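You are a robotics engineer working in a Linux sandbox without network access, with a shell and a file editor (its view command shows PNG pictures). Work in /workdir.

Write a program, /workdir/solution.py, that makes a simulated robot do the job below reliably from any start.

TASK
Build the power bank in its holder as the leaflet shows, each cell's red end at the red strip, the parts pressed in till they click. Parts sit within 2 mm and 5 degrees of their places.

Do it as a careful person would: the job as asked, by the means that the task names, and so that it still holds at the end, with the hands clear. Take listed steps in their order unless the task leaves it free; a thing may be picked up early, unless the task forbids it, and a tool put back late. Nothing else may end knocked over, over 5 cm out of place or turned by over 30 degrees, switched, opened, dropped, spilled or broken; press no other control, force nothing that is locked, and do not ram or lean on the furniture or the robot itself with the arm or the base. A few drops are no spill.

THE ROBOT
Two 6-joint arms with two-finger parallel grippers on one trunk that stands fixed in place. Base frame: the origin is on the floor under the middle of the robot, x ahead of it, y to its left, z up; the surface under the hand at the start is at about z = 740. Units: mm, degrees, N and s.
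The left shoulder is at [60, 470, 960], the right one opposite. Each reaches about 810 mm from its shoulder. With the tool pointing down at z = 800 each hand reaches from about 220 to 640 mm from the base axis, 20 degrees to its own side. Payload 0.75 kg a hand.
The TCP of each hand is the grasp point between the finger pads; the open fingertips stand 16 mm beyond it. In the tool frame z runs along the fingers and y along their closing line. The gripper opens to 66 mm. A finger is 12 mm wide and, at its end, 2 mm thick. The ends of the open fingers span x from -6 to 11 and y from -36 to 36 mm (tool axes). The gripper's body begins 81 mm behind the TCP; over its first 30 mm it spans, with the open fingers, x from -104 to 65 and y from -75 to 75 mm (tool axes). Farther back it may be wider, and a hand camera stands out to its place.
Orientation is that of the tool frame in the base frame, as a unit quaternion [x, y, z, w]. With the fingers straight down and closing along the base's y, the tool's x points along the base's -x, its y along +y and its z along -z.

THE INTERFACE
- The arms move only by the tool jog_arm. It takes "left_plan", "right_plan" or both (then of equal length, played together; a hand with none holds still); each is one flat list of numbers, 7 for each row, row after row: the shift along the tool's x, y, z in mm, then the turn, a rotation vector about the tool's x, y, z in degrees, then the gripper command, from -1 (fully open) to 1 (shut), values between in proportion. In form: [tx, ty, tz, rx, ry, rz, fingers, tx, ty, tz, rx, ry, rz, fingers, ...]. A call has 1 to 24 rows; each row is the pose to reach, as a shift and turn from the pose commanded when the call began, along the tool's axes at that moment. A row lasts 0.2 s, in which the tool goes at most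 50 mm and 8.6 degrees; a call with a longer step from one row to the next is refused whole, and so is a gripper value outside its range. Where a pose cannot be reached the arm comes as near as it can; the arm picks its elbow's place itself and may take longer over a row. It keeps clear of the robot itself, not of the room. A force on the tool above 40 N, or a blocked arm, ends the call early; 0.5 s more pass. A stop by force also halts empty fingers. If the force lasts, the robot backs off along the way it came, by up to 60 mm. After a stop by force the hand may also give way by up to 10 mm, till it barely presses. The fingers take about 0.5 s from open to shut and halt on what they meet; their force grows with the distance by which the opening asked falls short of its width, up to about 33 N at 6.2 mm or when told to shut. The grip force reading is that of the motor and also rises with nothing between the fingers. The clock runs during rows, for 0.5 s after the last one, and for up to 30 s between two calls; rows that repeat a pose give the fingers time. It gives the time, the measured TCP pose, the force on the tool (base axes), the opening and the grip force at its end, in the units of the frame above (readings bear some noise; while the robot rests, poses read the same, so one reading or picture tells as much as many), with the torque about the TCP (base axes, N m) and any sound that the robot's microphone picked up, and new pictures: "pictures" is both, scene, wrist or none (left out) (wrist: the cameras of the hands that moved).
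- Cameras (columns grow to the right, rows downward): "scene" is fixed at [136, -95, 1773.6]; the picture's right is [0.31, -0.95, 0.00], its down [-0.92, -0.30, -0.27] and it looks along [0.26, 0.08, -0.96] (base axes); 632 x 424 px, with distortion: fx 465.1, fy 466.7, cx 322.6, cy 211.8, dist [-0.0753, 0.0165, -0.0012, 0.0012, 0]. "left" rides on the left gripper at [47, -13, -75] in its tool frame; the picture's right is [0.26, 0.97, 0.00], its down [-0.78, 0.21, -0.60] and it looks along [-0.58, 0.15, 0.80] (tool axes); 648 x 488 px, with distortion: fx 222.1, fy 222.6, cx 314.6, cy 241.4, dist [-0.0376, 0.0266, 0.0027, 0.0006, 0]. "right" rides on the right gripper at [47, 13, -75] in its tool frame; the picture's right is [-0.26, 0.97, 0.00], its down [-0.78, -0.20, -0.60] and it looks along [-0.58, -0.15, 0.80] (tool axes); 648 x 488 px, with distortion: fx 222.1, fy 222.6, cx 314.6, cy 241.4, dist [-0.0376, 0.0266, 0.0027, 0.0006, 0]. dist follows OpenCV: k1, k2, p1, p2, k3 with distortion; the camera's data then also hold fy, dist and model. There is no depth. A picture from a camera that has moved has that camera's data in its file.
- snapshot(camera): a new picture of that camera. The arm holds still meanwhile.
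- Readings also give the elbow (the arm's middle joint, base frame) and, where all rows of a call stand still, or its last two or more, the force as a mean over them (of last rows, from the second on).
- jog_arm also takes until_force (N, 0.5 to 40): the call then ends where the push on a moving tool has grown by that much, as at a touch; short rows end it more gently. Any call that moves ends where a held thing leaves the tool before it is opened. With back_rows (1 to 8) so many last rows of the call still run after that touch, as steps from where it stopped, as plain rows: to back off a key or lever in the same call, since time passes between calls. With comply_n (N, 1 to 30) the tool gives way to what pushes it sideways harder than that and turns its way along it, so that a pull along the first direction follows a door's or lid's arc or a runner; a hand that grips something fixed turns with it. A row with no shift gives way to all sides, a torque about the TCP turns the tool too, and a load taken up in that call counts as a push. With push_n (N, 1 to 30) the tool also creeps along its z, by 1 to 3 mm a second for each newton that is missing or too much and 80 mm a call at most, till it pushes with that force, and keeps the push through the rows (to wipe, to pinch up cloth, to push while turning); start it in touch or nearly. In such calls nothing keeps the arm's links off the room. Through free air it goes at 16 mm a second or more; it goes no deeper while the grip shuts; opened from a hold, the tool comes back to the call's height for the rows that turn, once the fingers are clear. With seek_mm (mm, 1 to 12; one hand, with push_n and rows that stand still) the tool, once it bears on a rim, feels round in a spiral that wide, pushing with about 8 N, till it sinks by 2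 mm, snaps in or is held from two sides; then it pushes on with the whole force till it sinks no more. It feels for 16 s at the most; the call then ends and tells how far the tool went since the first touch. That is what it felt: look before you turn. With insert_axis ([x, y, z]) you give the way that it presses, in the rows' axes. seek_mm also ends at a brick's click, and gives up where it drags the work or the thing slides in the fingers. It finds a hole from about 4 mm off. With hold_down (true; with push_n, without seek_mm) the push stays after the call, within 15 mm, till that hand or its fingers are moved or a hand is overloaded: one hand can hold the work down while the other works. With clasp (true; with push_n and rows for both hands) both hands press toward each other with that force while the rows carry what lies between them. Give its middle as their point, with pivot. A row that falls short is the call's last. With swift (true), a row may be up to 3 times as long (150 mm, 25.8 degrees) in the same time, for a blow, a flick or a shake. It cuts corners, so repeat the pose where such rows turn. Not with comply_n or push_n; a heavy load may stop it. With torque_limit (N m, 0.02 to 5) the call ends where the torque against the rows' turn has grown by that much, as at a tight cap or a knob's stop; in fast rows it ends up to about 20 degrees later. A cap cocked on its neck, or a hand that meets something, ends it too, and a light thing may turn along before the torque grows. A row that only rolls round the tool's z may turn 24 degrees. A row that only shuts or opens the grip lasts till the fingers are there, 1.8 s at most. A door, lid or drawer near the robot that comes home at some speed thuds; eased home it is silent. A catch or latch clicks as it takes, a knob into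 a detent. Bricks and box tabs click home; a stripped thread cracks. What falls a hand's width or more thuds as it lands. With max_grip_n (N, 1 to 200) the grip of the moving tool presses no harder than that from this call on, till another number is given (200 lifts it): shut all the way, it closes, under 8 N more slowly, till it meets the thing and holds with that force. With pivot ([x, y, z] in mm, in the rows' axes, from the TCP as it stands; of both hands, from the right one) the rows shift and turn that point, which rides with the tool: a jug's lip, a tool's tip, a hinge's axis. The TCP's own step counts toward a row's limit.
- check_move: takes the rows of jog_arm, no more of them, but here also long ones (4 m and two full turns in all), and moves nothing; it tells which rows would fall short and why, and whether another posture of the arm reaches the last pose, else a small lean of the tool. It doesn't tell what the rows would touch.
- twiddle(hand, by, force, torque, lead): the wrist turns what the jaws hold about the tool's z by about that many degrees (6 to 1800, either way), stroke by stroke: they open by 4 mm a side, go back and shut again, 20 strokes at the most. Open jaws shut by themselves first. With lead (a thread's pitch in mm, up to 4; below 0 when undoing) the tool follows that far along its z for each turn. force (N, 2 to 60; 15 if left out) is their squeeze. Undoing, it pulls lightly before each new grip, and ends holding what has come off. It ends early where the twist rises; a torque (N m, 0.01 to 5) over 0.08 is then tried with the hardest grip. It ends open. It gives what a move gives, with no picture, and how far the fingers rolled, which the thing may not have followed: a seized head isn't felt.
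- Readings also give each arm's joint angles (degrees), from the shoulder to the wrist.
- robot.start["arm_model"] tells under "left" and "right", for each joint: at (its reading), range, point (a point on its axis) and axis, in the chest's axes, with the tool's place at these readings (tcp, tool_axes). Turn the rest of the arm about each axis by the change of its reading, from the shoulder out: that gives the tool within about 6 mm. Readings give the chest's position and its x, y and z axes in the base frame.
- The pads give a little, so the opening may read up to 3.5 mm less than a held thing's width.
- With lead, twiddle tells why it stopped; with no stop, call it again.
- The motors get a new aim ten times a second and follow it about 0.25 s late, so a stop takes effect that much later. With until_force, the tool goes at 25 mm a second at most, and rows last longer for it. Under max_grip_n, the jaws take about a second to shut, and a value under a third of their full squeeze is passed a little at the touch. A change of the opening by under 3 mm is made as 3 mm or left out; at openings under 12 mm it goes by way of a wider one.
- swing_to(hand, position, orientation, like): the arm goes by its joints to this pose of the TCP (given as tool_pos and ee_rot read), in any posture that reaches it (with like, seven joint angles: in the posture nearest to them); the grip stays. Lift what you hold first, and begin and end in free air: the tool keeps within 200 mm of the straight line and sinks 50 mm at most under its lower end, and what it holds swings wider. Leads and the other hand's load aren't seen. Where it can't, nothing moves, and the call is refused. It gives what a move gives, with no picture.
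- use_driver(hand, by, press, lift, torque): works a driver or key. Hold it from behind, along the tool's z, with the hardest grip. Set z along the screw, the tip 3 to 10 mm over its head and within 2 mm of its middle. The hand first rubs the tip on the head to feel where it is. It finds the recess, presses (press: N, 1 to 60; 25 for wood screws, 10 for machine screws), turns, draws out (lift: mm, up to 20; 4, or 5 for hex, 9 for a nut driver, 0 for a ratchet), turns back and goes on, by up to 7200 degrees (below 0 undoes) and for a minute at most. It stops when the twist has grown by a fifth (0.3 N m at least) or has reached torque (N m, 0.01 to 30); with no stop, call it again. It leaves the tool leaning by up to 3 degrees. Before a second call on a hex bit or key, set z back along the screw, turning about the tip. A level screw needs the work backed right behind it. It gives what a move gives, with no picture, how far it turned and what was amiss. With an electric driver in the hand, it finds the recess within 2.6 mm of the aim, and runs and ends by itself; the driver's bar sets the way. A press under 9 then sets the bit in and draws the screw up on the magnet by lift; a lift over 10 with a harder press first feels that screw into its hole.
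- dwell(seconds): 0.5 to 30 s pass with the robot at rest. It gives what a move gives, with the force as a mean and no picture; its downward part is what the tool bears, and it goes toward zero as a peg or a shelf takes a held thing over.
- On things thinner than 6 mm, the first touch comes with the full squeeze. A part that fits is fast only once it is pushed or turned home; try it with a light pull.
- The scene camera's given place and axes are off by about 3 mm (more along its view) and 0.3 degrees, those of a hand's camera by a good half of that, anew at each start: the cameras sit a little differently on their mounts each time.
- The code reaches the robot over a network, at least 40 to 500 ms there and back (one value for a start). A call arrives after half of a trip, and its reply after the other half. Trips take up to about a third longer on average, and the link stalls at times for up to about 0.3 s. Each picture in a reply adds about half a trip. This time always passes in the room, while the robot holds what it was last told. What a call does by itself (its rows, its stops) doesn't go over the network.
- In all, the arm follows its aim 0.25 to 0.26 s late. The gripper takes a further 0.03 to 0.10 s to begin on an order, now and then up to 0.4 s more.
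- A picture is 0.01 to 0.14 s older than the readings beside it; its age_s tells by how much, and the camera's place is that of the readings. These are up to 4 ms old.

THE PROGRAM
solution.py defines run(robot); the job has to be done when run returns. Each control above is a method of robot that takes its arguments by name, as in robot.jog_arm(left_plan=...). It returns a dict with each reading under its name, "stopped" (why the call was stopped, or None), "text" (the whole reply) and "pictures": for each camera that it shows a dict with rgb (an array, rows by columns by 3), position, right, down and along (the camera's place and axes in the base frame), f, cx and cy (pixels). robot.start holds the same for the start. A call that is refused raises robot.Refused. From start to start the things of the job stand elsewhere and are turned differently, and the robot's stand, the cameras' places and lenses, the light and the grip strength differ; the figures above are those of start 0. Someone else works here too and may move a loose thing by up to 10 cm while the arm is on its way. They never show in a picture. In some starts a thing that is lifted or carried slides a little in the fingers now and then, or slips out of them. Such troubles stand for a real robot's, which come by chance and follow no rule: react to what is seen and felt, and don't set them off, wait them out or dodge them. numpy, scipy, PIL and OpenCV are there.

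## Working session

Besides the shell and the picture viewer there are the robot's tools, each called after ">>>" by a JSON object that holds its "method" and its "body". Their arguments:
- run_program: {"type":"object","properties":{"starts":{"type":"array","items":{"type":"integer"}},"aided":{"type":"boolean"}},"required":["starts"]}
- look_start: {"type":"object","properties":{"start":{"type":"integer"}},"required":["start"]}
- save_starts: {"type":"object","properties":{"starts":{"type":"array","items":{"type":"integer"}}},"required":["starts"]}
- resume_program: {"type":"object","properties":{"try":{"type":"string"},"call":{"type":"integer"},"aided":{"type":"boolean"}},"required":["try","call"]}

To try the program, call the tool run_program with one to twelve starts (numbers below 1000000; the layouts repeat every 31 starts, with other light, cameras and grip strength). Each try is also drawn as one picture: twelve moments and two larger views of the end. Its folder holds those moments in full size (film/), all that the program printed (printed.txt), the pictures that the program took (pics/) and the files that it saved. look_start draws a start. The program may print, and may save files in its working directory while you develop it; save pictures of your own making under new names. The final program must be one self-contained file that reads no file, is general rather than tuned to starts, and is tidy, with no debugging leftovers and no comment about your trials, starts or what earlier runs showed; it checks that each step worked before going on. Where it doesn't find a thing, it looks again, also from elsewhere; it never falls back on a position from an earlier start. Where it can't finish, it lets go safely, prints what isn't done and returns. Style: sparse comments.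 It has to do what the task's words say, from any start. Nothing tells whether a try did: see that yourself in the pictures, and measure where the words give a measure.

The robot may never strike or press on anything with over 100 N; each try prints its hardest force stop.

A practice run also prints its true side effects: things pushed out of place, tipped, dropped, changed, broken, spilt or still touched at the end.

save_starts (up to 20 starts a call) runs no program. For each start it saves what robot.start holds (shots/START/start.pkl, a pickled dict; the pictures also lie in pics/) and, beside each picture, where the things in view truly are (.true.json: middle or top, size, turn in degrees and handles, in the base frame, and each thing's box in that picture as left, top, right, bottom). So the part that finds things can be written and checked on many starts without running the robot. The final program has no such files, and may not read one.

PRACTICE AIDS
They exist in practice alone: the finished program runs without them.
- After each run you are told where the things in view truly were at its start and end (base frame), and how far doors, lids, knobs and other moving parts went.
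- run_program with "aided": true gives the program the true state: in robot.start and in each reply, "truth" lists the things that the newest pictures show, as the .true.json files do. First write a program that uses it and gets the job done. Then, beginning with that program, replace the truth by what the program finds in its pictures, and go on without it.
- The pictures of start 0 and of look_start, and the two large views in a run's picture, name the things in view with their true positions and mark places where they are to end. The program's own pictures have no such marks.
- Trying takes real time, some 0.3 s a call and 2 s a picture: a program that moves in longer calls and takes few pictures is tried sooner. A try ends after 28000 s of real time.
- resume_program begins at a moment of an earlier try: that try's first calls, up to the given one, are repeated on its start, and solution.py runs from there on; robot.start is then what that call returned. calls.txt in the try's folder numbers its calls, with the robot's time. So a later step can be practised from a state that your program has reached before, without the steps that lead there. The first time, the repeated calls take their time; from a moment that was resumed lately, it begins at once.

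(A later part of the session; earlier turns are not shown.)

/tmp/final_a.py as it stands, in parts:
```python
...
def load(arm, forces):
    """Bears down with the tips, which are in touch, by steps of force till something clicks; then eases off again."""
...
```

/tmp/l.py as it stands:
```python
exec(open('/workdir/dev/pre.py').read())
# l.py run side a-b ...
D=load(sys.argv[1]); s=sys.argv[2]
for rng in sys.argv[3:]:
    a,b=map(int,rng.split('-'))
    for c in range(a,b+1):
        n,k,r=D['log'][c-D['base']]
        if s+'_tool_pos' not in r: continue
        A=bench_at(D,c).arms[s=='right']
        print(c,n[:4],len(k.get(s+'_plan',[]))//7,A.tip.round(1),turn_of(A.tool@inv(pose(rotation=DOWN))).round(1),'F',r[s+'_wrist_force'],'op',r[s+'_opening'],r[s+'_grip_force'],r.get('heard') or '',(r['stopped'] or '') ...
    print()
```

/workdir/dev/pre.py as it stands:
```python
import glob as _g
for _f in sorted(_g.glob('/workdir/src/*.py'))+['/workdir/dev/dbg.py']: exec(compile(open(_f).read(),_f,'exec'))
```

```bash
cd /workdir && cat src/d_arm.py
```

```text
# ---------------------------------------------------------------- the arms

SHOULDER = np.array([60, 470, 960.0])
UPPER, KINK, FORE, HAND = 305.85, 11.227, 300.0, 199.8
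MOUNTS = {'left': pose((47.08, -12.48, -75.46), turn((-31.173, -23.963, 72.406))),
          'right': pose((46.97, 12.46, -76.13), turn((-25.712, -33.354, 100.766)))}
LOWEST, HIGHEST = np.array([-120, -60, 28, -110, 10, -168]), np.array([120, 69.3, 160, 110, 118, 168])
STIFFNESS = np.array([0.75, 4.6, 3.96, 1.36, 0.65, 0.18])  # N m for each degree
PLAY = np.array([0.28, 0.78, 0.5, 0.18, 0.22, 0.35])  # degrees by which friction holds each joint back
ERROR_SIZES = np.r_[1, 1.5, 1.5, 3, 3, 3, 1e-3, 0.15, 0.3, 0.5, 0.7, 1e-3, 1, 1, 1.5, 0.3, 0.3, 0.3]
TIP = np.array([2.75, 0, 16])
OPEN = 66.0


class Setback(Exception):
    """A step did not work and has to be tried anew."""


class GiveUp(Exception):
    """The job cannot go on."""


class Link:
    """The robot's controls, with an ear for parts that click home or pop out again."""

    def __init__(self, robot):
        self.robot, self.start, self.clicks, self.clicked = robot, robot.start, 0, False

    def call(self, control, **arguments):
        try:
            reply = getattr(self.robot, control)(**arguments)
        except self.robot.Refused as refusal:
            raise Setback(refusal) from None
        heard = str(reply.get('heard'))
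        clicks = heard.count('snap') + heard.count('click')
        self.clicks, self.clicked = self.clicks + clicks - heard.count('pop'), self.clicked or clicks > 0
        return reply

    def listen(self):
        self.clicked = False


def spin(axis, degrees):
    c, s = np.cos(np.radians(degrees)), np.sin(np.radians(degrees))
    i, j = (axis + 1) % 3, (axis + 2) % 3
    R = np.zeros(np.shape(degrees) + (3, 3))
    R[..., axis, axis], R[..., i, i], R[..., j, j], R[..., j, i], R[..., i, j] = 1, c, c, s, -s
    return R


def linkage(shoulder, q):
    """A point on each joint's axis, the axes and the tool's pose, for one or many rows of joint angles."""
    q = np.moveaxis(np.asarray(q, float), -1, 0)
    waist = spin(2, q[0])
    elbow = shoulder + UPPER * (waist @ spin(1, q[1] + KINK))[..., 2]
    fore = waist @ spin(1, q[1] + q[2]) @ spin(2, q[3])
    wrist = elbow + FORE * fore[..., 2]
    T = np.zeros(q.shape[1:] + (4, 4))
    T[..., :3, :3] = fore @ spin(1, q[4]) @ spin(2, q[5])
    T[..., :3, 3], T[..., 3, 3] = wrist + HAND * T[..., :3, 2], 1
    points = np.stack(np.broadcast_arrays(shoulder, shoulder, elbow, wrist, wrist, wrist), -2)
    axes = np.stack([waist[..., 2], waist[..., 1], waist[..., 1], fore[..., 2], fore[..., 1], T[..., :3, 2]], -2)
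    return points, axes, T


def angles(shoulder, T):
    """The joint angles for one or many poses of the tool; beyond its reach the arm is straight."""
    w = T[..., :3, 3] - HAND * T[..., :3, 2] - shoulder
    d = norm(w)
    waist, slope = np.degrees(np.arctan2(w[..., 1], w[..., 0])), np.degrees(np.arccos(w[..., 2] / d))
    upper = slope - np.degrees(np.arccos(np.clip((UPPER ** 2 + d * d - FORE ** 2) / (2 * UPPER * d), -1, 1)))
    fore = slope + np.degrees(np.arccos(np.clip((FORE ** 2 + d * d - UPPER ** 2) / (2 * FORE * d), -1, 1)))
    M = np.swapaxes(spin(2, waist) @ spin(1, fore), -1, -2) @ T[..., :3, :3]
    wrist = np.degrees([np.arctan2(M[..., 1, 2], M[..., 0, 2]), np.arccos(np.clip(M[..., 2, 2], -1, 1)),
                        np.arctan2(M[..., 2, 1], -M[..., 2, 0])])
    return np.stack([waist, upper - KINK, fore - upper + KINK, *wrist], -1)


def weight_torques(points, axes, T):
    elbow, wrist = points[..., 2, :], points[..., 3, :]
    masses = ((0.8, (points[..., 0, :] + elbow) / 2, 1), (0.75, (elbow + wrist) / 2, 2), (1.0, T[..., :3, :] @ (15, 0, -120, 1), 5))
    return sum((np.cross(at[..., None, :] - points, -0.0098 * kg * Z) * axes).sum(-1) * (np.arange(6) <= last)
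               for kg, at, last in masses)


class Arm:
    """One arm: where it truly is, and how far its aim must lead for its soft, sticky joints to follow."""

    def __init__(self, link, side):
        self.link, self.side = link, side
        self.sign = 1 if side == 'left' else -1
        self.shoulder = SHOULDER * (1, self.sign, 1)
        self.mount, self.error = MOUNTS[side], np.zeros(len(ERROR_SIZES))
        self.local = np.eye(4)  # what a close look adds to the calibration, good till the arm travels on
        self.play = np.c_[np.zeros(6), PLAY]
        self.play_doubt = np.tile(np.diag([0.3, 0.12]) ** 2, (6, 1, 1))
        self.ways, self.push, self.stops = np.zeros(6), np.zeros(3), 0
        self.read(link.start)
        self.aim, self.grip, self.gain = self.q - self.sag(self.q), OPEN, np.ones(3)
        self.held = self.hold = self.width = None

    def read(self, reply):
        self.reply, self.opening = reply, reply[self.side + '_opening']
        q = np.delete(np.array(reply[self.side + '_joint angles'], float), 2) * (-self.sign, 1, 1, -self.sign, 1, -self.sign)
        points, axes, T = linkage(self.shoulder, q)
        R = Rotation.from_quat(reply[self.side + '_ee_rot']).as_matrix()
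        J = np.r_[np.radians(np.cross(axes, T[:3, 3] - points).T), 1.5 * axes.T, 1.5 * np.eye(6)]
        miss = np.r_[reply[self.side + '_tool_pos'] - T[:3, 3], 1.5 * turn_of(R @ T[:3, :3].T), np.zeros(6)]
        self.q = q + np.linalg.lstsq(J, miss, rcond=None)[0]

    def tool_at(self, q, error=None):
        e = self.error if error is None else error
        bent = q + e[:6] + e[6:12] * weight_torques(*linkage(self.shoulder, q))
        return self.local @ linkage(self.shoulder, bent)[2] @ pose(e[12:15])

    def camera_at(self, q, error=None):
        e = self.error if error is None else error
        return self.tool_at(q, e) @ turned(self.mount, e[15:], TIP)

    def joints_for(self, T):
        q = angles(self.shoulder, inv(self.local) @ T @ pose(-self.error[12:15])) - self.error[:6]
        return q - self.error[6:12] * weight_torques(*linkage(self.shoulder, q))

    @property
    def tool(self):
        return self.tool_at(self.q)

    @property
    def tip(self):
        return apply(self.tool, TIP)

    def sag(self, q):
        weight = (0, 0.145, 0, 0, 0.5, 0) * weight_torques(*linkage(self.shoulder, q))
        return self.play[:, 0] + (0, -0.05, 0.5, 0, 0.05, 0) + weight - self.give(q, self.push)

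    def give(self, q, force, at=TIP):
        """How far the joints' aims must lead for a point of the tool to push with a force."""
        points, axes, T = linkage(self.shoulder, q)
        return (np.cross(apply(T, at)[..., None, :] - points, np.asarray(force)[..., None, :] / 1000) * axes).sum(-1) / STIFFNESS

    def leads(self, path):
        """The aims that take the joints along a path, and the way each joint goes last."""
        path = np.vstack([self.q, path])
        ways = np.clip(np.diff(path, axis=0) / 0.02, -1, 1)
        ways = np.vstack([ways[0], ways])
        return path - self.sag(path) + ways * self.play[:, 1], ways[-1]

    def learn(self, before):
        """Takes in how far each joint fell short of its aim in a free move."""
        travel, ways = np.abs(self.q - before), self.ways
        drift = 0.03 + 0.008 * min(travel[:5].sum(), 25)
        miss = self.q - self.aim - self.sag(self.q) + ways * self.play[:, 1]
        noise = 0.09 + np.array([0, 0.03, 0.07, 0, 0.04, 0]) / np.tan(np.radians(np.clip(self.q[2] - KINK, 10, 90))) ** 2
        for j in range(6):
            P = self.play_doubt[j] = self.play_doubt[j] + np.diag([drift, drift / 10]) ** 2
            h = np.array([1, -ways[j]])
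            if abs(ways[j]) == 1 and travel[j] > 0.1:
                gain = P @ h / (h @ P @ h + noise[j] ** 2)
                self.play[j] += gain * np.clip(miss[j], -1, 1)
                self.play_doubt[j] = P - np.outer(gain, h @ P)
        self.play[:, 1] = np.clip(self.play[:, 1], 0.03, 1.3)

    def line(self, T, step=10, start=None):
        """Joint angles along the straight way of the tool to a pose, slower toward the end."""
        start = self.tool if start is None else start
        far, angle = gap(start, T)
        u = np.linspace(0, 1, int(max(far / step, angle / 5)) + 3)[1:]
        return self.joints_for(np.array([blend(start, T, v) for v in 1 - (1 - u) ** 1.5]))

    def steady(self):
        """Sets the aim outright to where the arm stands, since a stop may have changed it unnoticed."""
        aim = self.q - self.sag(self.q)
        T = linkage(self.shoulder, aim)[2]
        like = np.insert(aim * (-self.sign, 1, 1, -self.sign, 1, -self.sign), 2, 0)
        with contextlib.suppress(Setback):
            self.read(self.link.call('swing_to', hand=self.side, position=T[:3, 3].tolist(), like=like.tolist(),
                                     orientation=Rotation.from_matrix(T[:3, :3]).as_quat().tolist()))
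            self.aim = self.q if self.reply['stopped'] else aim


def hand(T, opening, fitted=False):
    """The two fingers and the gripper's body."""
    return [Body(shape, T @ pose(Y * side * np.clip(opening, 0, OPEN) / 2), fitted) for shape, side in zip(FINGERS, SIDES)] + \
           [Body(PALM, T, False)]


def send(aims, pictures='none'):
    """Plays rows of joint aims for one arm or both, cut up so that the robot accepts them."""
    arms = list(aims)
    rows = np.stack([np.vstack([arm.aim, aims[arm]]) for arm in arms], 1)
    if np.abs(np.diff(rows, axis=0)).max() > 180:
        raise Setback('a joint would pass its end')
    rows[1:] += np.maximum(KINK + 15.5 - rows[1:, :, 2:3], 0) * (0, -0.5, 1, 0, -0.5, 0)  # a straighter elbow is refused
    poses = [linkage(arm.shoulder, rows[:, k])[2] for k, arm in enumerate(arms)]
    steps = np.max([[max(np.divide(gap(A, B), (44, 7.8))) for A, B in zip(P, P[1:])] for P in poses], 0)
    steps = np.maximum(steps, np.abs(np.diff(rows, axis=0)).max((1, 2)) / 12)
    rows = np.vstack([np.linspace(a, b, int(n) + 2)[1:] for a, b, n in zip(rows, rows[1:], steps)])
    for start in range(0, len(rows), 24):
        now, plans = rows[start:start + 24], {}
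        for k, arm in enumerate(arms):
            relative = inv(linkage(arm.shoulder, arm.aim)[2]) @ linkage(arm.shoulder, now[:, k])[2]
            fingers = np.full(len(now), 1 - 2 * np.clip(arm.grip / OPEN, 0, 1))
            plans[arm.side + '_plan'] = np.c_[relative[:, :3, 3], turn_of(relative), fingers].ravel().tolist()
        reply = arms[0].link.call('jog_arm', **plans, pictures=pictures if start + 24 >= len(rows) else 'none')
        cut = reply['stopped'] or next((key for key in reply if 'out of reach' in key), None)
        for k, arm in enumerate(arms):
            arm.read(reply)
            arm.aim, arm.stops = (arm.q, arm.stops + 1) if cut else (now[-1, k], 0)
        if cut:
            raise Setback(cut)
    return reply


def move(paths, pictures='none', free=True, wait=1):
    """Takes arms along their joint paths."""
    before, aims = {arm: arm.q for arm in paths}, {}
    rows = max(len(np.reshape(path, (-1, 6))) for path in paths.values()) + 1 + wait
    for arm, path in paths.items():
        lead, arm.ways = arm.leads(np.reshape(path, (-1, 6)))
        aims[arm] = np.vstack([lead] + [lead[-1]] * (rows - len(lead)))
    reply = send(aims, pictures)
    for arm in paths if free else []:
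        if gap(arm.tool, arm.tool_at(np.reshape(paths[arm], (-1, 6))[-1]))[0] > 35:
            arm.steady()
            raise Setback('an arm is off its way')
        arm.learn(before[arm])
    return reply
```

```bash
cd /workdir && awk '$1>=690 && $1<=750' runs/084_start204/trace.txt | cut -c1-230; python /tmp/l.py 084_start204 right 728-738; cat runs/084_start204/printed.txt | tail -20
```

```text
690  bearing True [1.1 1.2 1.2] sh 0.99 rel [-136.1   -2.7   31.4] [   0.     3.4 -161.3] sh 0.92 true [ 399 -173  799] t1 y109 789-808
694 PLAN cell pick:r/16@0 seat:r/12@0
696  refit [ 3.5 -1.1 -0.3] [-0.  0. -0.] sc 1.14 sh 0.96 [ 401.7 -178.   780.9] z[-0.  0.  1.] h-161 true [ 397 -178  782] t13 y109 771-793
697  refit [-0.4  0.  -0.2] [0. 0. 0.] sc 1.26 sh 0.96 [ 401.3 -177.9  780.7] z[0. 0. 1.] h-161 true [ 397 -178  782] t13 y109 771-793
701  hold d [ 0.3 -0.1 -1.3] [-0.  0. -0.] sh 0.73 op 17.0 true [ 397 -180  815] t13 y109 804-826
701  picked
701 PLAN cell seat:r/12@-1
703  hold d [-0.2 -0.1  0.8] [-0.1 -0.7  0.1] sh 0.74 op 17.0 true [ 536 -105  803] t13 y-89 790-817
703  bearing True [ 1.5 -0.1  0.2] sh 0.79 rel [ 1.2 -2.1 34.6] [ 0.   6.2 -0.1] sh 0.76 true [ 536 -105  803] t13 y-89 790-817
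704  bearing True [-0.5 -0.1 -0.1] sh 0.78 rel [-5.9  1.3 28.6] [0.  7.5 0.2] sh 0.78 true [ 529 -102  797] t14 y-88 782-812
706  bearing True [ 0.3 -0.3  0.1] sh 0.78 rel [-3.5 -0.3 24.6] [0.  8.  0.1] sh 0.76 true [ 532 -103  793] t14 y-88 778-808
708  bearing True [-0.7 -0.1 -0.1] sh 0.85 rel [-0.6  0.6  5. ] [ 0.   0.9 -0.4] sh 0.86 true [ 535 -103  774] t13 y-90 763-785
708  touch [-0.6  0.6  5. ] ends [-0.6  0.8  5.5] [-0.7  0.4  4.5] true [ 535 -103  774] t13 y-90 763-785
712  bearing True [ 0.1  1.  -0.3] sh 0.86 
719  load True 1 [-1.  -1.1 -5.7] [-3.6, -3.1, 11.9] 
721  pressed home cell True
721 DONE cell
722  look [-0.08  0.14 -0.99] 118
722 EXAMINE cell True [325.8 119.9 749.6] z[ 0.02 -0.01  1.  ] h151 true [324 122 749] t78 y60 738-760
722 PLAN cell pick:r/32@0 seat:r/20@0
725  refit [-0.1  1.8 -3.8] [0. 0. 0.] sc 1.09 sh 0.69 [325.7 121.8 745.8] z[-0.15 -0.31  0.94] h151 true [324 122 749] t78 y60 738-760
726  refit [ 0.4 -0.3  0.8] [-0. -0. -0.] sc 1.21 sh 0.75 [326.2 121.5 746.7] z[-0.16 -0.31  0.94] h151 true [324 122 749] t78 y60 738-760
735  hold d [ 0.2 -0.  -1.1] [ 0.  -0.6 -0.1] sh 0.61 op 17.0 true [324 121 778] t78 y59 767-789
735  picked
735 PLAN cell seat:r/21@-0
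736 SETBACK in seat stopped in row 10 (right hand): the held thing left the tool; the commanded pose is now the measured one
742  look [ 0.44  0.25 -0.86] 193
743  look [ 0.08  0.01 -1.  ] 192
743 STOCK short 1.10 [ 591 -359  748] | long  0.91 [523  94 746] | lid 1.01 [ 390 -148  765] | cell 1.01 [514 207 753] | cell 0.51 [494 193 766]
745  look [ 0.04 -0.03 -1.  ] 120
745 EXAMINE cell True [514.2 206.7 754.5] z[-0.1   0.01  0.99] h174 true [510 209 749] t148 y-94 737-762
745 PLAN cell pick:l/31@12 rest:l/24@12 pick:r/24@0 seat:r/20@0
746  refit [-4.1  1.3 -2.1] [-0.  0.  2.] sc 0.76 sh 0.14 [510.1 208.  752.4] z[-0.1  -0.17  0.98] h176 true [510 209 749] t148 y-94 737-762
747  refit [ 3.6 -0.4 -1.3] [ 0.  0. -2.] sc 1.04 sh 0.44 [513.7 207.6 751. ] z[-0.11 -0.17  0.98] h174 true [510 209 749] t148 y-94 737-762
728 jog_ 3 [325.5 120.1 748.3] [ 25.3  19.2 -24.7] F [-9.3, -14.6, 3.3] op 27.0 0.0  
729 jog_ 5 [325.1 120.5 746.3] [ 25.1  19.3 -24.5] F [-4.0, -8.3, 5.6] op 27.4 0.9  
730 jog_ 5 [326.4 121.7 746.5] [ 25.5  18.9 -24.6] F [11.6, 16.9, -5.3] op 27.0 0.0  
731 jog_ 4 [326.5 121.6 746.3] [ 25.6  19.1 -24.8] F [-5.8, -9.5, 5.0] op 27.0 0.1  
732 jog_ 4 [326.3 121.5 746.3] [ 25.4  18.9 -24.7] F [9.2, 12.4, -4.8] op 26.9 0.1  
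733 jog_ 4 [326.5 121.8 746.3] [ 25.4  19.  -24.6] F [-11.4, -17.6, 7.3] op 27.2 0.3  
734 jog_ 3 [327.1 122.9 745.9] [ 25.5  19.  -24.5] F [-4.7, -7.2, 4.5] op 17.0 33.1  
735 jog_ 8 [327.4 120.6 775.4] [ 25.2  18.7 -24.6] F [11.9, 17.7, -7.9] op 17.0 32.8  
736 jog_ 24 [377.4  92.8 811. ] [26.6  0.1 14.9] F [6.6, 10.0, -0.2] op 0.0 24.3  stopped in row 10 (right hand): the held
737 jog_ 3 [377.9  92.4 810.8] [26.5 -0.  14.9] F [3.3, 3.8, -1.1] op 32.0 0.1  
738 swin 0 [377.9  92.4 810.8] [26.5 -0.  14.9] F [2.6, 4.3, -0.1] op 32.0 0.0 thud, thud 

80 SETBACK in pick the torch is not where it was
140 SETBACK in check_grip the gauge is not in the fingers as it should be
185 SETBACK in pick the gauge is not where it was
328 SETBACK in seat the button does not go in
736 SETBACK in seat stopped in row 10 (right hand): the held thing left the tool; the commanded pose is now the measured one
Stopped, since no cell was found.
Not put in: cell, lid.
steps ch72 to125 ga257 bu373 gu408 re497 wh551 ce595 ce627 ce681 ce721 ce788 | clicks 9 calls 838 cpu 158
```

View /workdir/runs/084_start204/film.png

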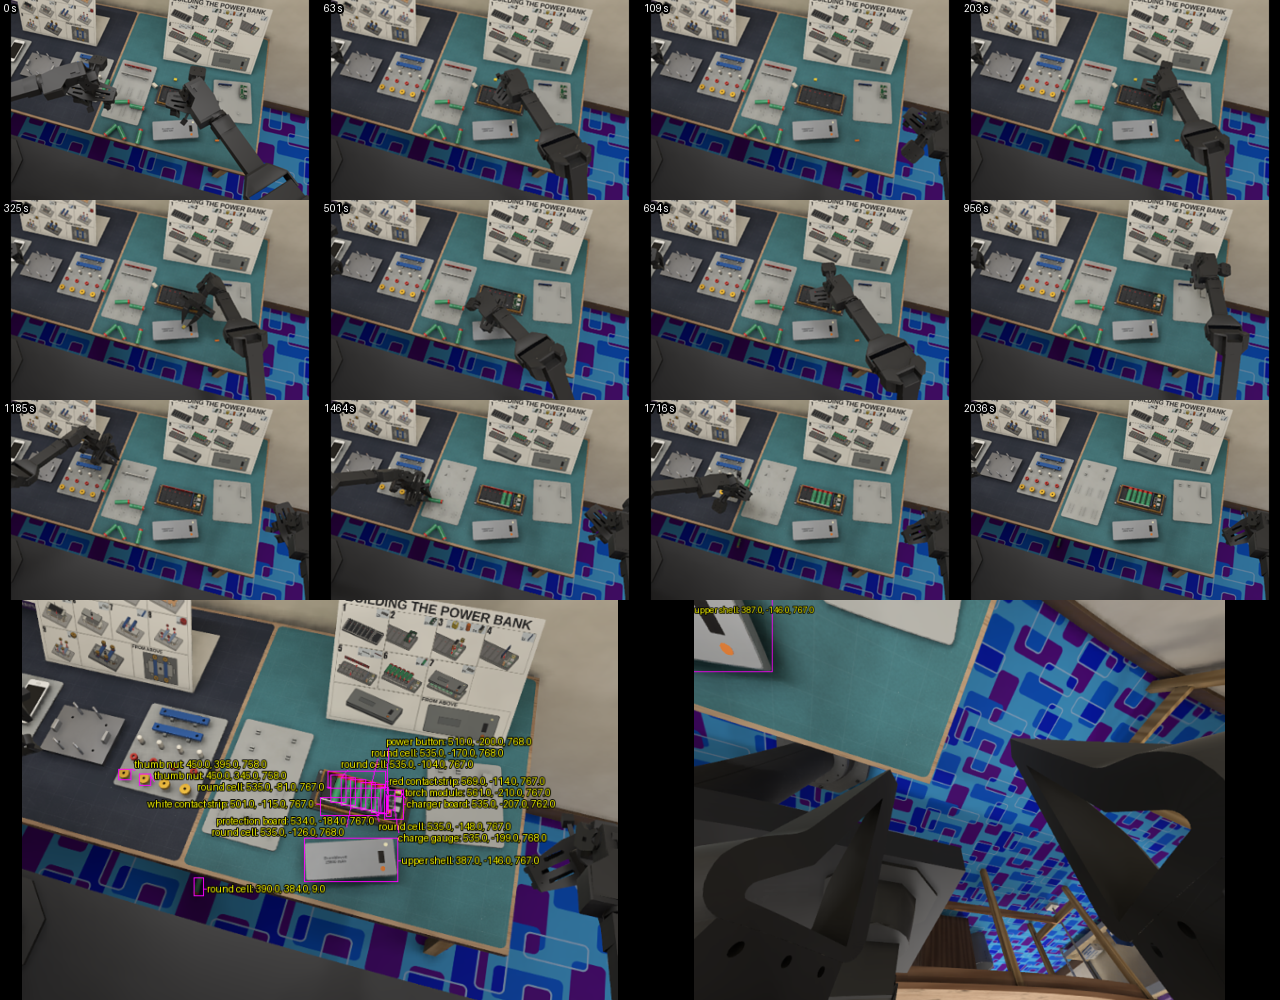

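```bash
cd /workdir && awk '$1>=112 && $1<=175' runs/084_start1010/trace.txt | cut -c1-200 | head -50; echo; awk '$1>=125 && $1<=215' runs/084_start204/trace.txt | cut -c1-200 | head -50; cat dev/pre.py
```

```text
112 DONE torch
113  look [ 0.12  0.28 -0.95] 133
114  look [-0.13  0.44 -0.89] 151
117  look [ 0.57 -0.54 -0.62] 125
119  look [-0.06 -0.69 -0.72] 149
121  look [ 0.26  0.58 -0.78] 124
121 EXAMINE gauge True [574.2  -6.3 745.4] z[ 0.87 -0.49 -0.  ] h61 true [572  -5 748] t112 y-29 740-756
121 PLAN gauge pick:r/36@1 rest:r/36@1 pick:r/36@0 rest:r/54@0 pick:r/0@0 seat:r/0@0
122  refit [-1.1  1.3  1.3] [-0. -0. -0.] sc 0.42 sh 0.43 [573.2  -5.1 746.7] z[ 0.87 -0.49 -0.  ] h-119 true [572  -5 748] t112 y-29 740-756
123  refit [-1.  -0.2  1.9] [ 0. -0.  0.] sc 0.38 sh 0.41 [572.2  -5.3 748.6] z[ 0.87 -0.49 -0.  ] h-119 true [572  -5 748] t112 y-29 740-756
123 SETBACK in pick the gauge is not where it was
129  look [ 0.2   0.08 -0.98] 134
130  look [ 0.61 -0.14 -0.78] 151
130 EXAMINE gauge True [570.2  -3.6 745.4] z[-0.88  0.48  0.  ] h-119 true [572  -5 748] t112 y-29 740-756
130 PLAN gauge pick:r/36@-1 rest:r/36@-1 pick:r/42@0 rest:r/48@0 pick:r/0@0 seat:r/0@0
132  refit [-4.4 -3.7  9.4] [-0. -0. -1.] sc 0.46 sh 0.43 [565.7  -7.3 754.8] z[-0.87  0.49 -0.  ] h61 true [572  -5 748] t112 y-29 740-756
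133  refit [ 2.5 -0.4 -2.8] [-0. -0.  1.] sc 0.41 sh 0.35 [568.2  -7.7 752. ] z[-0.88  0.48 -0.  ] h61 true [572  -5 748] t112 y-29 740-756
142 SETBACK in check_grip the gauge is not in the fingers as it should be
148  look [ 0.42  0.33 -0.84] 187
150  look [ 0.09 -0.31 -0.95] 190
150 STOCK short 1.03 [ 591 -359  748] | long  0.99 [522  93 746] | lid 1.22 [ 390 -148  766] | cell 1.18 [449  36 753] | cell 0.81 [456 106 754] | cell 0.92 [323 113 748] | cell 1.00 [514 207 752] | c
151  look [ 0.18 -0.42 -0.89] 160
153  look [-0.06  0.61 -0.79] 150
154  look [ 0.57 -0.08 -0.81] 151
156  look [ 0.08 -0.83 -0.55] 152
158  look [ 0.41  0.61 -0.68] 122
158 EXAMINE gauge True [605.6 -13.9 748.1] z[ 0.  0. -1.] h67 true [605 -12 748] t180 y-23 740-756
158 PLAN gauge None
159  look [ 0.35  0.09 -0.93] 154
160  look [ 0.37  0.59 -0.72] 127
162  look [ 0.1  -0.82 -0.56] 149
164  look [ 0.71 -0.49 -0.51] 124
166  look [-0.04  0.63 -0.78] 151
166 EXAMINE gauge True [606.6 -14.4 748.1] z[-0. -0. -1.] h67 true [605 -12 748] t180 y-23 740-756
166 PLAN gauge None
168  refit [ 0.1  1.9 -1.1] [ 0. -0. -1.] sc 0.86 sh 0.93 [606.8 -12.5 746.9] z[ 0.  0. -1.] h67 true [605 -12 748] t180 y-23 740-756
169  refit [-0.2  0.1  0.1] [ 0.  0. -0.] sc 0.81 sh 0.94 [606.6 -12.4 747. ] z[-0.  0. -1.] h66 true [605 -12 748] t180 y-23 740-756

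125 DONE torch
126  look [ 0.13  0.25 -0.96] 134
127  look [-0.08  0.63 -0.77] 151
130  look [ 0.58 -0.53 -0.62] 124
132  look [-0.04 -0.67 -0.74] 148
134  look [ 0.33  0.59 -0.74] 122
134 EXAMINE gauge True [574.5  -5.8 745.4] z[ 0.87 -0.49 -0.  ] h61 true [572  -5 748] t112 y-29 740-756
134 PLAN gauge pick:r/36@1 rest:r/36@1 pick:r/36@0 rest:r/54@0 pick:r/0@0 seat:r/0@0
135  refit [-0.9  0.8  1.1] [-0.  0.  0.] sc 0.44 sh 0.40 [573.5  -4.9 746.5] z[ 0.87 -0.49 -0.  ] h-119 true [572  -5 748] t112 y-29 740-756
136  refit [-1.5 -0.   1.1] [ 0.  0. -0.] sc 0.41 sh 0.39 [572.   -5.  747.6] z[ 0.87 -0.49 -0.  ] h-120 true [572  -5 748] t112 y-29 740-756
140 SETBACK in check_grip the gauge is not in the fingers as it should be
146  look [ 0.4   0.33 -0.85] 188
148  look [ 0.08 -0.32 -0.94] 191
148 STOCK short 1.10 [ 591 -359  748] | long  0.98 [522  94 746] | lid 1.26 [ 390 -148  766] | cell 1.19 [449  36 754] | cell 0.86 [456 106 754] | cell 1.01 [514 207 753] | cell 0.69 [327 -10 747] | c
149  look [ 0.07 -0.33 -0.94] 134
151  look [ 0.59 -0.53 -0.61] 124
151 EXAMINE gauge True [572.6  -7.3 745.4] z[-0.85  0.53 -0.  ] h-122 true [571  -6 745] t90 y150 740-751
151 PLAN gauge pick:r/24@-0L-10 rest:r/24@-0 pick:r/42@0 rest:r/48@0 pick:r/0@0 seat:r/0@0
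154  refit [-0.7  0.2 -1.6] [0. 0. 2.] sc 0.86 sh 0.73 [572.   -7.1 743.8] z[-0.86  0.5   0.  ] h60 true [571  -6 745] t90 y150 740-751
155  refit [ 0.1 -0.4  0.4] [-0. -0.  0.] sc 0.90 sh 0.83 [572.1  -7.5 744.2] z[-0.86  0.5  -0.  ] h60 true [571  -6 745] t90 y150 740-751
164  hold d [-0.   0.1 -0. ] [ 0.  0. -0.] sh 0.95 op 15.3 true [565 -11 781] t81 y150 774-788
164  picked
164 PLAN gauge rest:r/23@-1 pick:r/42@0 rest:r/48@0 pick:r/0@0 seat:r/0@0
166  bearing True [-0.4 -0.2  1.7] sh 0.99 rel [-139.2   23.2   32.3] [74.2 60.6 60.5] sh 0.84 true [ 404 -177  792] t91 y-175 786-798
170 PLAN gauge pick:r/36@0 rest:r/54@0 pick:r/0@0 seat:r/0@0
171  refit [0.5 0.2 0.2] [-0.  1. -0.] sc 0.87 sh 0.75 [ 408.8 -176.3  777.8] z[ 0.98 -0.19 -0.  ] h-101 true [ 407 -175  779] t90 y-46 773-784
172  refit [-0.5 -0.3 -0.3] [-0.  0. -0.] sc 0.91 sh 0.79 [ 408.3 -176.6  777.5] z[ 0.98 -0.19 -0.  ] h-101 true [ 407 -175  779] t90 y-46 773-784
178  hold d [ 0.5 -0.1  0.2] [-0. -0.  0.] sh 0.83 op 24.8 true [ 405 -178  812] t90 y36 806-817
178  picked
178 PLAN gauge rest:r/54@-0 pick:r/0@0 seat:r/0@0
179  bearing True [-1.5  1.3 -1.9] sh 0.95 rel [-155.2   66.1   22.5] [ 0.5 -0.4 38.6] sh 0.57 true [ 380 -133  791] t179 y128 782-799
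183 PLAN gauge pick:r/1@0 seat:r/0@0
185  refit [-0.7  0.6 -0.8] [-0.  1. -0.] sc 0.36 sh 0.35 [ 385.1 -131.6  779.5] z[-0. -0.  1.] h-141 true [ 384 -132  781] t180 y128 773-790
185 SETBACK in pick the gauge is not where it was
189  look [ 0.19  0.02 -0.98] 112
190  look [ 0.52  0.34 -0.78] 125
193  look [-0.26 -0.62 -0.74] 125
195  look [ 0.46 -0.6  -0.65] 104
199  look [-0.39  0.51 -0.77] 125
199 EXAMINE gauge True [ 385.2 -135.   780.1] z[-0. -0. -1.] h38 true [ 384 -132  781] t180 y128 773-790
199 PLAN gauge pick:r/42@0 rest:r/48@0 pick:r/42@0 rest:r/48@0 pick:r/0@0 seat:r/0@0
202  refit [ 1.7  2.8 -0.1] [ 0. -0.  0.] sc 1.07 sh 0.73 [ 386.9 -132.1  779.9] z[-0.  0. -1.] h-142 true [ 384 -132  781] t180 y128 773-790
203  refit [-0.3 -0.5  0.2] [-0.  0. -0.] sc 1.16 sh 0.76 [ 386.6 -132.6  780.1] z[-0. -0. -1.] h-142 true [ 384 -132  781] t180 y128 773-790
207  hold d [-0.1  0.  -0. ] [ 0.  0. -0.] sh 0.94 op 24.8 true [ 382 -133  814] t180 y128 806-823
207  picked
207 PLAN gauge rest:r/48@-0 pick:r/42@0 rest:r/48@0 pick:r/0@0 seat:r/0@0
208  bearing True [ 1.2 -0.3  0.7] sh 0.87 rel [-133.9   22.    31.5] [-81.3 -46.8  45.2] sh 0.76 true [ 393 -171  793] t91 y179 787-799
212 PLAN gauge pick:r/42@0 rest:r/48@0 pick:r/0@0 seat:r/0@0
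213  refit [0.1 1.9 0.6] [-0.  0.  0.] sc 1.16 sh 0.85 [ 391.9 -169.4  778.1] z[-0.86  0.51  0.  ] h-121 true [ 389 -169  779] t90 y-127 773-784
214  refit [-0.  -0.3 -0. ] [-0.  0.  0.] sc 1.24 sh 0.92 [ 391.8 -169.7  778.1] z[-0.86  0.51 -0.  ] h-121 true [ 389 -169  779] t90 y-127 773-784
import glob as _g
for _f in sorted(_g.glob('/workdir/src/*.py'))+['/workdir/dev/dbg.py']: exec(compile(open(_f).read(),_f,'exec'))
```

```bash
cd /workdir && cat src/g_plan.py; sed -n 1,102p src/b_models.py | grep -n -i -E "gauge|torch|button|tray" | cut -c1-200
```

```text
# ---------------------------------------------------------------- planning how a part gets to its place

LEG = 6.0
LEANS = np.array([0, -5, 5, -10, 10, -16, 16])


class Step:
    """One arm with one grip, and the pose of the part at which it is taken or left."""

    def __init__(self, what, arm, grip, width, T, lean=0, taker=None):
        self.what, self.arm, self.grip, self.width, self.T, self.lean, self.taker = what, arm, grip, width, T, lean, taker


def nosed(T, angle):
    """A pose with its far end tipped down."""
    return turned(T, Y * angle, T[:3, 3])


def leaned(tools, angle):
    """Tool poses tipped sideways about their tips."""
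    tips = apply(tools, TIP)
    R = Rotation.from_rotvec(unit(np.cross(Z, tools[..., :3, 1])).reshape(-1, 3) * angle, degrees=True).as_matrix()
    R = R.reshape(tools.shape[:-2] + (3, 3)) @ tools[..., :3, :3]
    return pose(tips - R @ TIP, R)


class Planner:
    """Finds the cheapest chain of grips, with rests on the lid and handovers in the air, from a part to its place."""

    def __init__(self, bench, part, seat):
        self.bench, self.part, kind = bench, part, part.kind
        self.grips, self.widths, own = kind.grips, kind.widths, kind.costs
        self.bearer = next((arm for arm in bench.arms if arm.held is part), None)
        if self.bearer:
            self.grips, self.widths = np.r_[self.grips, [inv(self.bearer.hold)]], np.r_[self.widths, self.bearer.width]
            own = np.r_[own, -3]
        lid, yaws = bench.named('lid'), range(0, 360, 20)
        rests = [resting(part.shape, lid.T @ flat(0, y, 0, yaw) @ rest, lid.T[2, 3] + 13) for y in (-30, 15, 55) for rest in kind.rests
                 for yaw in (yaws[:1] if part.name == 'button' and abs(rest[2, 2]) > 0.5 else yaws)
                 if part.name != 'cell' or abs(np.sin(np.radians(yaw))) < 0.7]
        self.poses = np.array([part.T, nosed(seat, kind.nose / 2)] + rests)[:, None] @ part.symmetries
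        tools = self.poses[:, :, None] @ self.grips
        floors = np.array([part.foot, TABLE] + [lid.T[2, 3] + 13] * len(rests))
        self.cost = np.stack([self.effort(arm, tools, floors[:, None, None]) for arm in bench.arms], 2)  # by pose, symmetry, arm and grip
        firsts = np.array([np.stack([self.effort(arm, leaned(tools[0], lean), part.foot) for arm in bench.arms], 1) +
                           abs(lean) / 2.5 + 20 * (kind.thin and abs(lean) > 12) for lean in LEANS])
        self.cost[0], self.leans = firsts.min(0), LEANS[firsts.argmin(0)]
        off_middle, too_flat = np.abs(apply(self.grips, TIP)[:, 0]), np.maximum(angle_between(tools[1, ..., :3, 2], -Z) - 45, 0)
        self.cost[1] = 2 * self.cost[1] + off_middle / 8 + 12 * (off_middle > 18) * (part.name == 'cell')
        self.cost[1] += (too_flat[:, None] / 3) ** 2 * kind.small
        self.cost += own
        self.checked, self.hop = set(), np.full((2, len(own), len(own)), np.inf)
        if kind.shape.radius > 30:
            self.weigh_handovers()

    def weigh_handovers(self):
        """Finds the cost of passing the part from each grip of one hand to each grip of the other."""
        rolls = (-45, 0, 45) if self.part.kind.thin else (0,)
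        self.airs = np.array([flat(x, y, 850, yaw) @ pose(rotation=turn(X * roll))
                              for x in (370, 430) for y in (-70, 0, 70) for yaw in range(0, 360, 30) for roll in rolls])
        self.air = np.array([self.effort(arm, self.airs[:, None] @ self.grips, TABLE) for arm in self.bench.arms])
        normals = np.array([turn(Y * a) @ X for a in range(-40, 41, 8)] + [unit(X + t * (Y - Z)) for t in np.arange(-2, 2.1, 0.25)])
        hands = [hand(grip, max(width + 9, 20)) for grip, width in zip(self.grips, self.widths)]
        spans = np.array([np.vstack([apply(b.T, b.shape.points) for b in bodies]) for bodies in hands]) @ normals.T
        apart = (spans.min(1)[:, None] - spans.max(1)).max(2)
        hop = functools.reduce(np.minimum, (left[:, None] + right for left, right in zip(*self.air)))
        hop += np.where(np.maximum(apart, apart.T) > 10, LEG, np.inf)
        self.hop = np.array([hop, hop.T])

    def effort(self, arm, tools, floor):
        """The cost of each pose of the tool, as far as that can be told without looking at the things around it."""
        up = tools[..., 2, :]
        tips = np.min([up[..., :3] @ (x, 0, 16) for x in (-2.2, 7.7)], 0) + up[..., 3] - np.abs(up[..., 1]) * (self.widths / 2 + 6)
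        palm = (up[..., :3] @ PALM.points.T).min(-1) + up[..., 3]
        ok = (tips > floor + 0.7) & (palm > TABLE + 16) & (up[..., 2] < -0.5)
        T, cost = tools[ok], np.full(ok.shape, np.inf)
        tilt = np.degrees(np.arccos(-T[:, 2, 2].clip(-1, 1)))
        slant = np.degrees(np.arccos(T[:, 2, :3] @ unit(arm.mount[:3, 3] - TIP)))
        cost[ok] = self.bench.strain(arm, T) + (tilt / 36) ** 2 + (slant / 55) ** 2 + \
            (T[:, 2, 1] / 0.25) ** 2 + np.maximum(TABLE + 30 - palm[ok], 0) / 8
        return cost

    def fits(self, k, s, a, g):
        """Checks a grip against the things around a pose and adds the cost of a tight fit; false if that is news."""
        if (k, s, a, g) in self.checked:
            return True
        T, around = leaned(self.poses[k, s] @ self.grips[g], self.leans[s, a, g] * (k == 0)), self.bench.obstacles(self.part)
        if k == 1:
            drop = drop_for(self.bench, self.part, T, self.widths[g], 3 * (g == len(self.part.kind.grips)))
            extra = np.inf if drop is None else drop / (4 if self.part.name == 'cell' else 1)
            extra += (3 - clearance(hand(T, self.widths[g] + 5)[:2], around, 3)) ** 2 / 2 * self.part.kind.small
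        else:
            bodies = [hand(shifted(T, Z * up), self.widths[g] + self.part.kind.room) for up in (0, 12)]
            room = min(min(clearance(b[:2], around), clearance(b[2:], around, 10) - 4) for b in bodies)
            extra = np.inf if room < 0.5 else (6 - room) ** 2 / 6
        self.checked.add((k, s, a, g))
        self.cost[k, s, a, g] += extra
        return extra < 0.3

    def plan(self):
        """The steps to the part's place, or None."""
        while True:
            cost = self.cost.min(1)
            holding = [cost[1]]
            for _ in range(3):
                lying = (cost[2:] + holding[-1]).min((1, 2), initial=np.inf)
                rested = (cost[2:] + lying[:, None, None] + LEG).min(0, initial=np.inf)
                holding.append(np.minimum.reduce([cost[1], rested, (self.hop + holding[-1][::-1, None]).min(2)]))
            steps, uses = [], []

            def use(what, k, a, g):
                s = self.cost[k, :, a, g].argmin()
                uses.append((k, s, a, g))
                lean = self.leans[s, a, g] * (k == 0)
                steps.append(Step(what, self.bench.arms[a], self.grips[g], self.widths[g], self.poses[k, s], lean))

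            def take(k, then):
                a, g = np.unravel_index((cost[k] + then).argmin(), then.shape)
                use('pick', k, a, g)
                return a, g
            a, g = (self.bench.arms.index(self.bearer), len(self.grips) - 1) if self.bearer else take(0, holding[-1])
            if not np.isfinite(holding[-1][a, g] + (0 if self.bearer else cost[0, a, g])):
                return None
            for then in holding[-2::-1]:
                rested = cost[2:, a, g] + (cost[2:] + then).min((1, 2), initial=np.inf) + LEG
                passed = self.hop[a, g] + then[1 - a]
                if cost[1, a, g] <= min(rested.min(initial=np.inf), passed.min()):
                    break
                if rested.min(initial=np.inf) < passed.min():
                    use('rest', rested.argmin() + 2, a, g)
                    a, g = take(rested.argmin() + 2, then)
                else:
                    h = passed.argmin()
                    T = self.airs[(self.air[a, :, g] + self.air[1 - a, :, h]).argmin()]
                    taker = Step('take', self.bench.arms[1 - a], self.grips[h], self.widths[h], T)
                    steps.append(Step('pass', self.bench.arms[a], self.grips[g], self.widths[g], T, taker=taker))
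                    a, g = 1 - a, h
            use('seat', 1, a, g)
            if all([self.fits(*u) for u in uses]):
                return steps


def drop_for(bench, part, T, width, more=0):
    """How far above its place a part has to be let go for the fingers to have room."""
    around = bench.obstacles(part)
    for drop in np.arange(0, part.kind.drop + more + 0.1, 1.0):
        bodies = hand(shifted(T, Z * drop), width + 2)
        if clearance(bodies[:2], around, 2) > 0.3 and clearance(bodies[2:], around) > 4:
            return drop
    return None
14:SOCKETS = {'torch': (26.0, -3.83, 5.3, 6.3), 'gauge': (0.0, 7.6, 13.3, 5.75), 'button': (-24.85, 7.09, 4.8, 4.8)}
74:def tray_shape(half_x, blocks):
75:    """A tray with its rails and stands, each given by its middle, half size and top."""
92:          'long tray': tray_shape(150, [(x, y + s * 8, 23, 1.3, 9) for x in (-104, -6) for y in (-54, 0, 54) for s in SIDES] +
94:          'short tray': tray_shape(100, [(73.5 + s * 3.8, y, 2, 5, 12) for y in (16, 55.5) for s in SIDES] +
97:          'gauge': Shape([box(-13, 13, -5.4, 5.4, 0, 16, WHITE), box(-12.2, 12.2, -4.9, 4.9, 16, 16.1, INK)]),
98:          'torch': Shape([box(-5, 5, -5.95, 5.95, 0, 13.75, YELLOW), prism(circle(0, 0, 4, 16), 13.75, 14, MIRROR)]),
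99:          'button': Shape([Solid([(*c, z) for r, z in ((4, 0), (4.5, 0.5), (4.5, 16.5), (4, 17)) for c in circle(0, 0, r)], ORANGE)])}
```

```bash
cd /workdir && cat dev/dbg.py; cat dev/r5.py; sed -n 74,102p src/b_models.py
```

```text
import sys,pickle,time; sys.path.insert(0,'/workdir/dev')
from mont import mont
import numpy as np, cv2
np.set_printoptions(precision=2,suppress=True,linewidth=200)
def overlay(view,bodies,scale=2,crop=None,gam=.7,m=None):
    im=(255*(view.rgb.clip(0,255)/255.)**gam).astype(np.uint8)
    im=cv2.resize(im,None,fx=scale,fy=scale,interpolation=cv2.INTER_CUBIC)
    if m is None: m=view.edge_points(bodies,3000); good=np.ones(len(m['n']),bool)
    else: good=m['good']
    px=(view.pixels(m['n'])+.5)*scale-.5
    for p,g in zip(px,good): cv2.circle(im,tuple(int(round(v*16)) for v in p),8,(255,255,0) if g else (255,0,255),-1,cv2.LINE_8,4)
    if crop is not None:
        c,w,h=crop; c=view.project(c)*scale; x=int(np.clip(c[0]-w/2,0,im.shape[1]-w)); y=int(np.clip(c[1]-h/2,0,im.shape[0]-h)); im=im[y:y+h,x:x+w]
    return im
def paramfit(build,p,keys,fits,pick,prior=2.0):
    """one Gauss-Newton step on shape parameters with the fits' freedoms eliminated; build(p)->list of shapes, pick(body)->index or None"""
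    base=build(p); D=[]
    for k in keys:
        q=type(p)(p); q[k]+=1e-3; D.append([(a.points-b.points)/1e-3 for a,b in zip(build(q),base)])
    H=np.eye(len(keys))/prior**2; g=np.zeros(len(keys))
    for fit in fits:
        Js,Ks,r,w=[],[],[],[]
        for m in fit.matches:
            K=np.zeros((len(m['J']),len(keys)))
            for b,body in enumerate(m['bodies']):
                j=pick(body)
                if j is None: continue
                i=m['body']==b; s=body.shape; e=m['edge'][i]; u=(s.span[e,0]+(s.span[e,1]-s.span[e,0])*m['u'][i])[:,None]
                for k in range(len(keys)):
                    d=D[k][j][s.ends[e,0]]*(1-u)+D[k][j][s.ends[e,1]]*u
                    K[i,k]=((d@body.T[:3,:3].T)*m['pull'][i]).sum(1)
            ww=m['quality']*np.exp(-.5*(m['miss']/1.0)**2); t=ww.sum(1)
            Js.append(m['J']);Ks.append(K);r.append((ww*m['miss']).sum(1)/(t+1e-9));w.append(m['weight']*t/(t+.15))
        if not Js: continue
        J,K,r,w=map(np.concatenate,(Js,Ks,r,w))
        A=(J.T*w)@J+np.eye(J.shape[1]); B=(J.T*w)@K
        H+=(K.T*w)@K-B.T@np.linalg.solve(A,B); g+=(K.T*w)@r-B.T@np.linalg.solve(A,(J.T*w)@r-fit.theta)
    d=np.linalg.solve(H,g)
    for k,v in zip(keys,d): p[k]=float(p[k]+v)
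    return dict(zip(keys,np.sqrt(np.diag(np.linalg.inv(H)))))
def show(p,sd=None): print(','.join(f'{k}={v:.2f}'+(f'[{sd[k]:.1f}]' if sd and sd.get(k,0)>.1 else '') for k,v in p.items()))
def crop(view,c,half,scale,gam=.8):
    p=view.project(np.array(c,float)); M=np.array([[-scale,0,(p[0]+half)*scale],[0,-scale,(p[1]+half)*scale]])
    return cv2.warpAffine((255*(view.rgb.clip(0,255)/255.)**gam).astype(np.uint8),M,(int(2*half*scale),)*2,flags=cv2.INTER_CUBIC)
class P(dict):
    __getattr__=dict.__getitem__
def arm_of(reply,side):
    class R: start=reply
    return Arm(R,side)
def replay_aims(D,side):
    """yields (index,name,q before,q,aim,previous row's aim)"""
    A=arm_of(D['log'][0][2],side); T=linkage(A.shoulder,A.q)[2]
    for i,(n,k,r) in enumerate(D['log']):
        if n=='swing_to' and k['hand']==side: prev=T; T=pose(k['position'],Rotation.from_quat(k['orientation']).as_matrix())
        elif n=='jog_arm' and side+'_plan' in k:
            rows=np.reshape(k[side+'_plan'],(-1,7)); Ts=[T]+[T@pose(x[:3],turn(x[3:6])) for x in rows]; T=Ts[-1]
            prev=next((t for t in Ts[::-1] if max(gap(t,T))>1e-3),T)
        else: continue
        q0=A.q; A.read(r); yield i,n,q0,A.q,angles(A.shoulder,T),angles(A.shoulder,prev)
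        if r['stopped']: T=linkage(A.shoulder,A.q)[2]
NAMES={'red contact strip':'red strip','white contact strip':'white strip','protection board':'guard','round cell':'cell','charger board':'charger','charge gauge':'gauge','power button':'button','torch module':'torch','upper shell':'lid'}
def truth(s):
    import json
    T={}
    for f in _g.glob(f'/workdir/shots/{s}/pics/*.true.json'):
        for t in json.load(open(f))['things']: T[(t['name'],tuple(t['centre']))]=t
    return list(T.values())
def rundir(run): return _g.glob('/workdir/runs/'+(run if '_' in str(run) else '%03d_*'%int(run)))[0]
class Pic(dict):
    def __getitem__(s,k):
        v=dict.__getitem__(s,k)
        return (cv2.imread(s.file)[...,::-1].copy() if v is None else cv2.imdecode(v,1) if v.ndim<3 else v) if k=='rgb' else v
def load(run):
    D=pickle.load(open(rundir(run)+'/log.pkl','rb'))
    files={c:sorted(_g.glob(rundir(run)+'/pics/*_%s.png'%c),key=lambda f:int(f.split('/')[-1].split('_')[0])) for c in ('left','right','scene')}
    for i,(_,_,r) in list(enumerate(D['log']))[::-1]:
        for c,p in r.get('pictures',{}).items():
            r['pictures'][c]=p=Pic(p); p.file=files[c].pop() if files[c] else None
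    if os.path.exists(rundir(run)+'/states.pkl'): D['states']=pickle.load(open(rundir(run)+'/states.pkl','rb'))
    return D
exec(open('/workdir/dev/rec.py').read())
def bench_at(D,call):
    b=Bench(type('R',(),dict(start=D['log'][0][2],Refused=KeyError))); restore(b,D['states'][call])
    for a in b.arms: a.reply=D['log'][call-D['base']][2]
    return b
def bench_of(D,run,name):
    b=Bench(type('R',(),dict(start=D['log'][0][2],Refused=KeyError))); restore(b,pickle.load(open(rundir(run)+f'/{name}.pkl','rb'))); return b
def views_of(D,b,idx):
    out=[]
    for k,i in idx:
        if k=='scene': continue
        A=b.arms[k=='right']; r=D['log'][i][2]; A.read(r); v=View(r['pictures'][k],A.camera_at(A.q),fingers=hand(A.tool,A.opening)[:2]); v.side=k; out.append(v)
    return out
def ortho(v,T,hx,hy,z,s=3):
    g=np.stack(np.meshgrid(np.arange(hy,-hy,-1/s),np.arange(hx,-hx,-1/s))[::-1],-1); P=apply(T,np.concatenate([g,np.full(g.shape[:2]+(1,),z)],-1))
    return cv2.remap(v.rgb,v.project(P).astype(np.float32),None,cv2.INTER_CUBIC)
def run(robot):
    robot=Rec(robot); VERB[0]=CFG.get('v',2); LOUD[0]=CFG.get('loud',1)
    try:
        t=robot.start['t']; best=None
        for name,call in CFG['sts']:
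            D=pickle.load(open(glob.glob('/workdir/runs/'+name)[0]+'/log.pkl','rb')); r=D['log'][call-D['base']][2]
            d=norm(np.subtract(r['left_tool_pos'],robot.start['left_tool_pos']))+norm(np.subtract(r['right_tool_pos'],robot.start['right_tool_pos']))+abs(r['t']-t)/10
            if best is None or d<best[0]: best=d,name,call
        b=resumed(robot,*best[1:])
        exec(CFG.get('pre',''))
        for k in CFG['steps']: put_in(b,*STEPS[k]); look_over(b)
        if CFG.get('finish'):
            globals()['prepare']=lambda b:0; build(b)
        if CFG.get('withdraw'): withdraw(b)
    except GiveUp as e: say(0,'GIVEUP',e)
    except Exception: crash()
    finally: finish()
def tray_shape(half_x, blocks):
    """A tray with its rails and stands, each given by its middle, half size and top."""
    return Shape([prism(rounded(half_x - 0.3, 84.7, 7), 0, 6, PALE)] +
                 [box(x - a, x + a, y - b, y + b, 6, top, PALE, True) for x, y, a, b, top in blocks])


def finger_shape(side):
    """One finger in the tool's frame when the gripper is shut."""
    def section(z, x0, x1, y0, y1):
        return [(x, side * y, z) for x in (x0, x1) for y in (y0, y1)]
    middle, knee = section(-38, -21.75, 18.5, 5.45, 25.55), section(-58, -27, 27, 7.6, 37.6)
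    return Shape([Solid(section(16, -2.2, 7.7, 0, 1.9) + middle, INK),
                  Solid(middle + section(-49, -27, 27, 6.8, 36.8) + knee, INK, True),
                  Solid(section(-58, -19, 19, 7.6, 40) + section(-85, -19, 19, 9, 40), INK, True)], 2.5)


SHAPES = {'holder': holder_shape(), 'shell': shell_shape(), 'charger': charger_shape(), 'guard': guard_shape(),
          'cell': cell_shape(), 'lid': lid_shape(),
          'long tray': tray_shape(150, [(x, y + s * 8, 23, 1.3, 9) for x in (-104, -6) for y in (-54, 0, 54) for s in SIDES] +
                                  [(x + s * 3.2, y, 2, 5, 12) for x in (72, 118) for y in (-44, 44) for s in SIDES]),
          'short tray': tray_shape(100, [(73.5 + s * 3.8, y, 2, 5, 12) for y in (16, 55.5) for s in SIDES] +
                                   [(0, 54, 10.5, 4.3, 11), (-60, -25, 4, 4.8, 11), (-66, 45, 3, 3, 11), (46, -48, 24, 10, 15)]),
          'red strip': strip_shape(RED), 'white strip': strip_shape(WHITE),
          'gauge': Shape([box(-13, 13, -5.4, 5.4, 0, 16, WHITE), box(-12.2, 12.2, -4.9, 4.9, 16, 16.1, INK)]),
          'torch': Shape([box(-5, 5, -5.95, 5.95, 0, 13.75, YELLOW), prism(circle(0, 0, 4, 16), 13.75, 14, MIRROR)]),
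          'button': Shape([Solid([(*c, z) for r, z in ((4, 0), (4.5, 0.5), (4.5, 16.5), (4, 17)) for c in circle(0, 0, r)], ORANGE)])}
FINGERS = [finger_shape(side) for side in SIDES]
PALM = Shape([box(-40, 40, -75, 75, -150, -81, INK, True), box(-104, 0, -28, 28, -140, -81, INK, True),
              box(30, 65, -32, 32, -110, -68, INK, True), box(-40, 40, -45, 45, -235, -150, INK, True)], 12)
```

```bash
cd /workdir && ls shots | wc -l; python - <<'EOF'
import json,glob,os
seen={}
for d in sorted(glob.glob('shots/*'),key=lambda s:int(os.path.basename(s)) if os.path.basename(s).isdigit() else 0):
    fs=glob.glob(d+'/**/*scene*.true.json',recursive=True)
    if not fs: continue
    t=json.load(open(fs[0]))
    if d.endswith('/0'): print(json.dumps(t)[:900])
    break
EOF
```

```text
34
{"time_s": 0.0, "things": [{"name": "red contact strip", "centre": [578.0, 150.0, 754.0], "size": [130.0, 2.0, 17.0], "yaw": -90.0, "tilt": 0, "foot_top_z": [746.0, 763.0], "box": [251, 118, 303, 137]}, {"name": "white contact strip", "centre": [532.0, 150.0, 754.0], "size": [130.0, 2.0, 17.0], "yaw": -90.0, "tilt": 0, "foot_top_z": [746.0, 763.0], "box": [244, 136, 297, 154]}, {"name": "protection board", "centre": [436.0, -268.0, 754.0], "size": [60.0, 3.0, 17.0], "yaw": -80.0, "tilt": 0, "foot_top_z": [746.0, 763.0], "box": [430, 233, 445, 238]}, {"name": "round cell", "centre": [286.0, 220.0, 753.0], "size": [18.0, 65.0, 18.0], "yaw": 79.0, "tilt": 9, "foot_top_z": [739.0, 766.0], "box": [195, 218, 216, 246]}, {"name": "round cell", "centre": [376.0, 128.0, 757.0], "size": [18.0, 65.0, 18.0], "yaw": 56.0, "tilt": 3, "foot_top_z": [746.0, 767.0], "box": [243, 196, 271, 219]}, {"name":
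```

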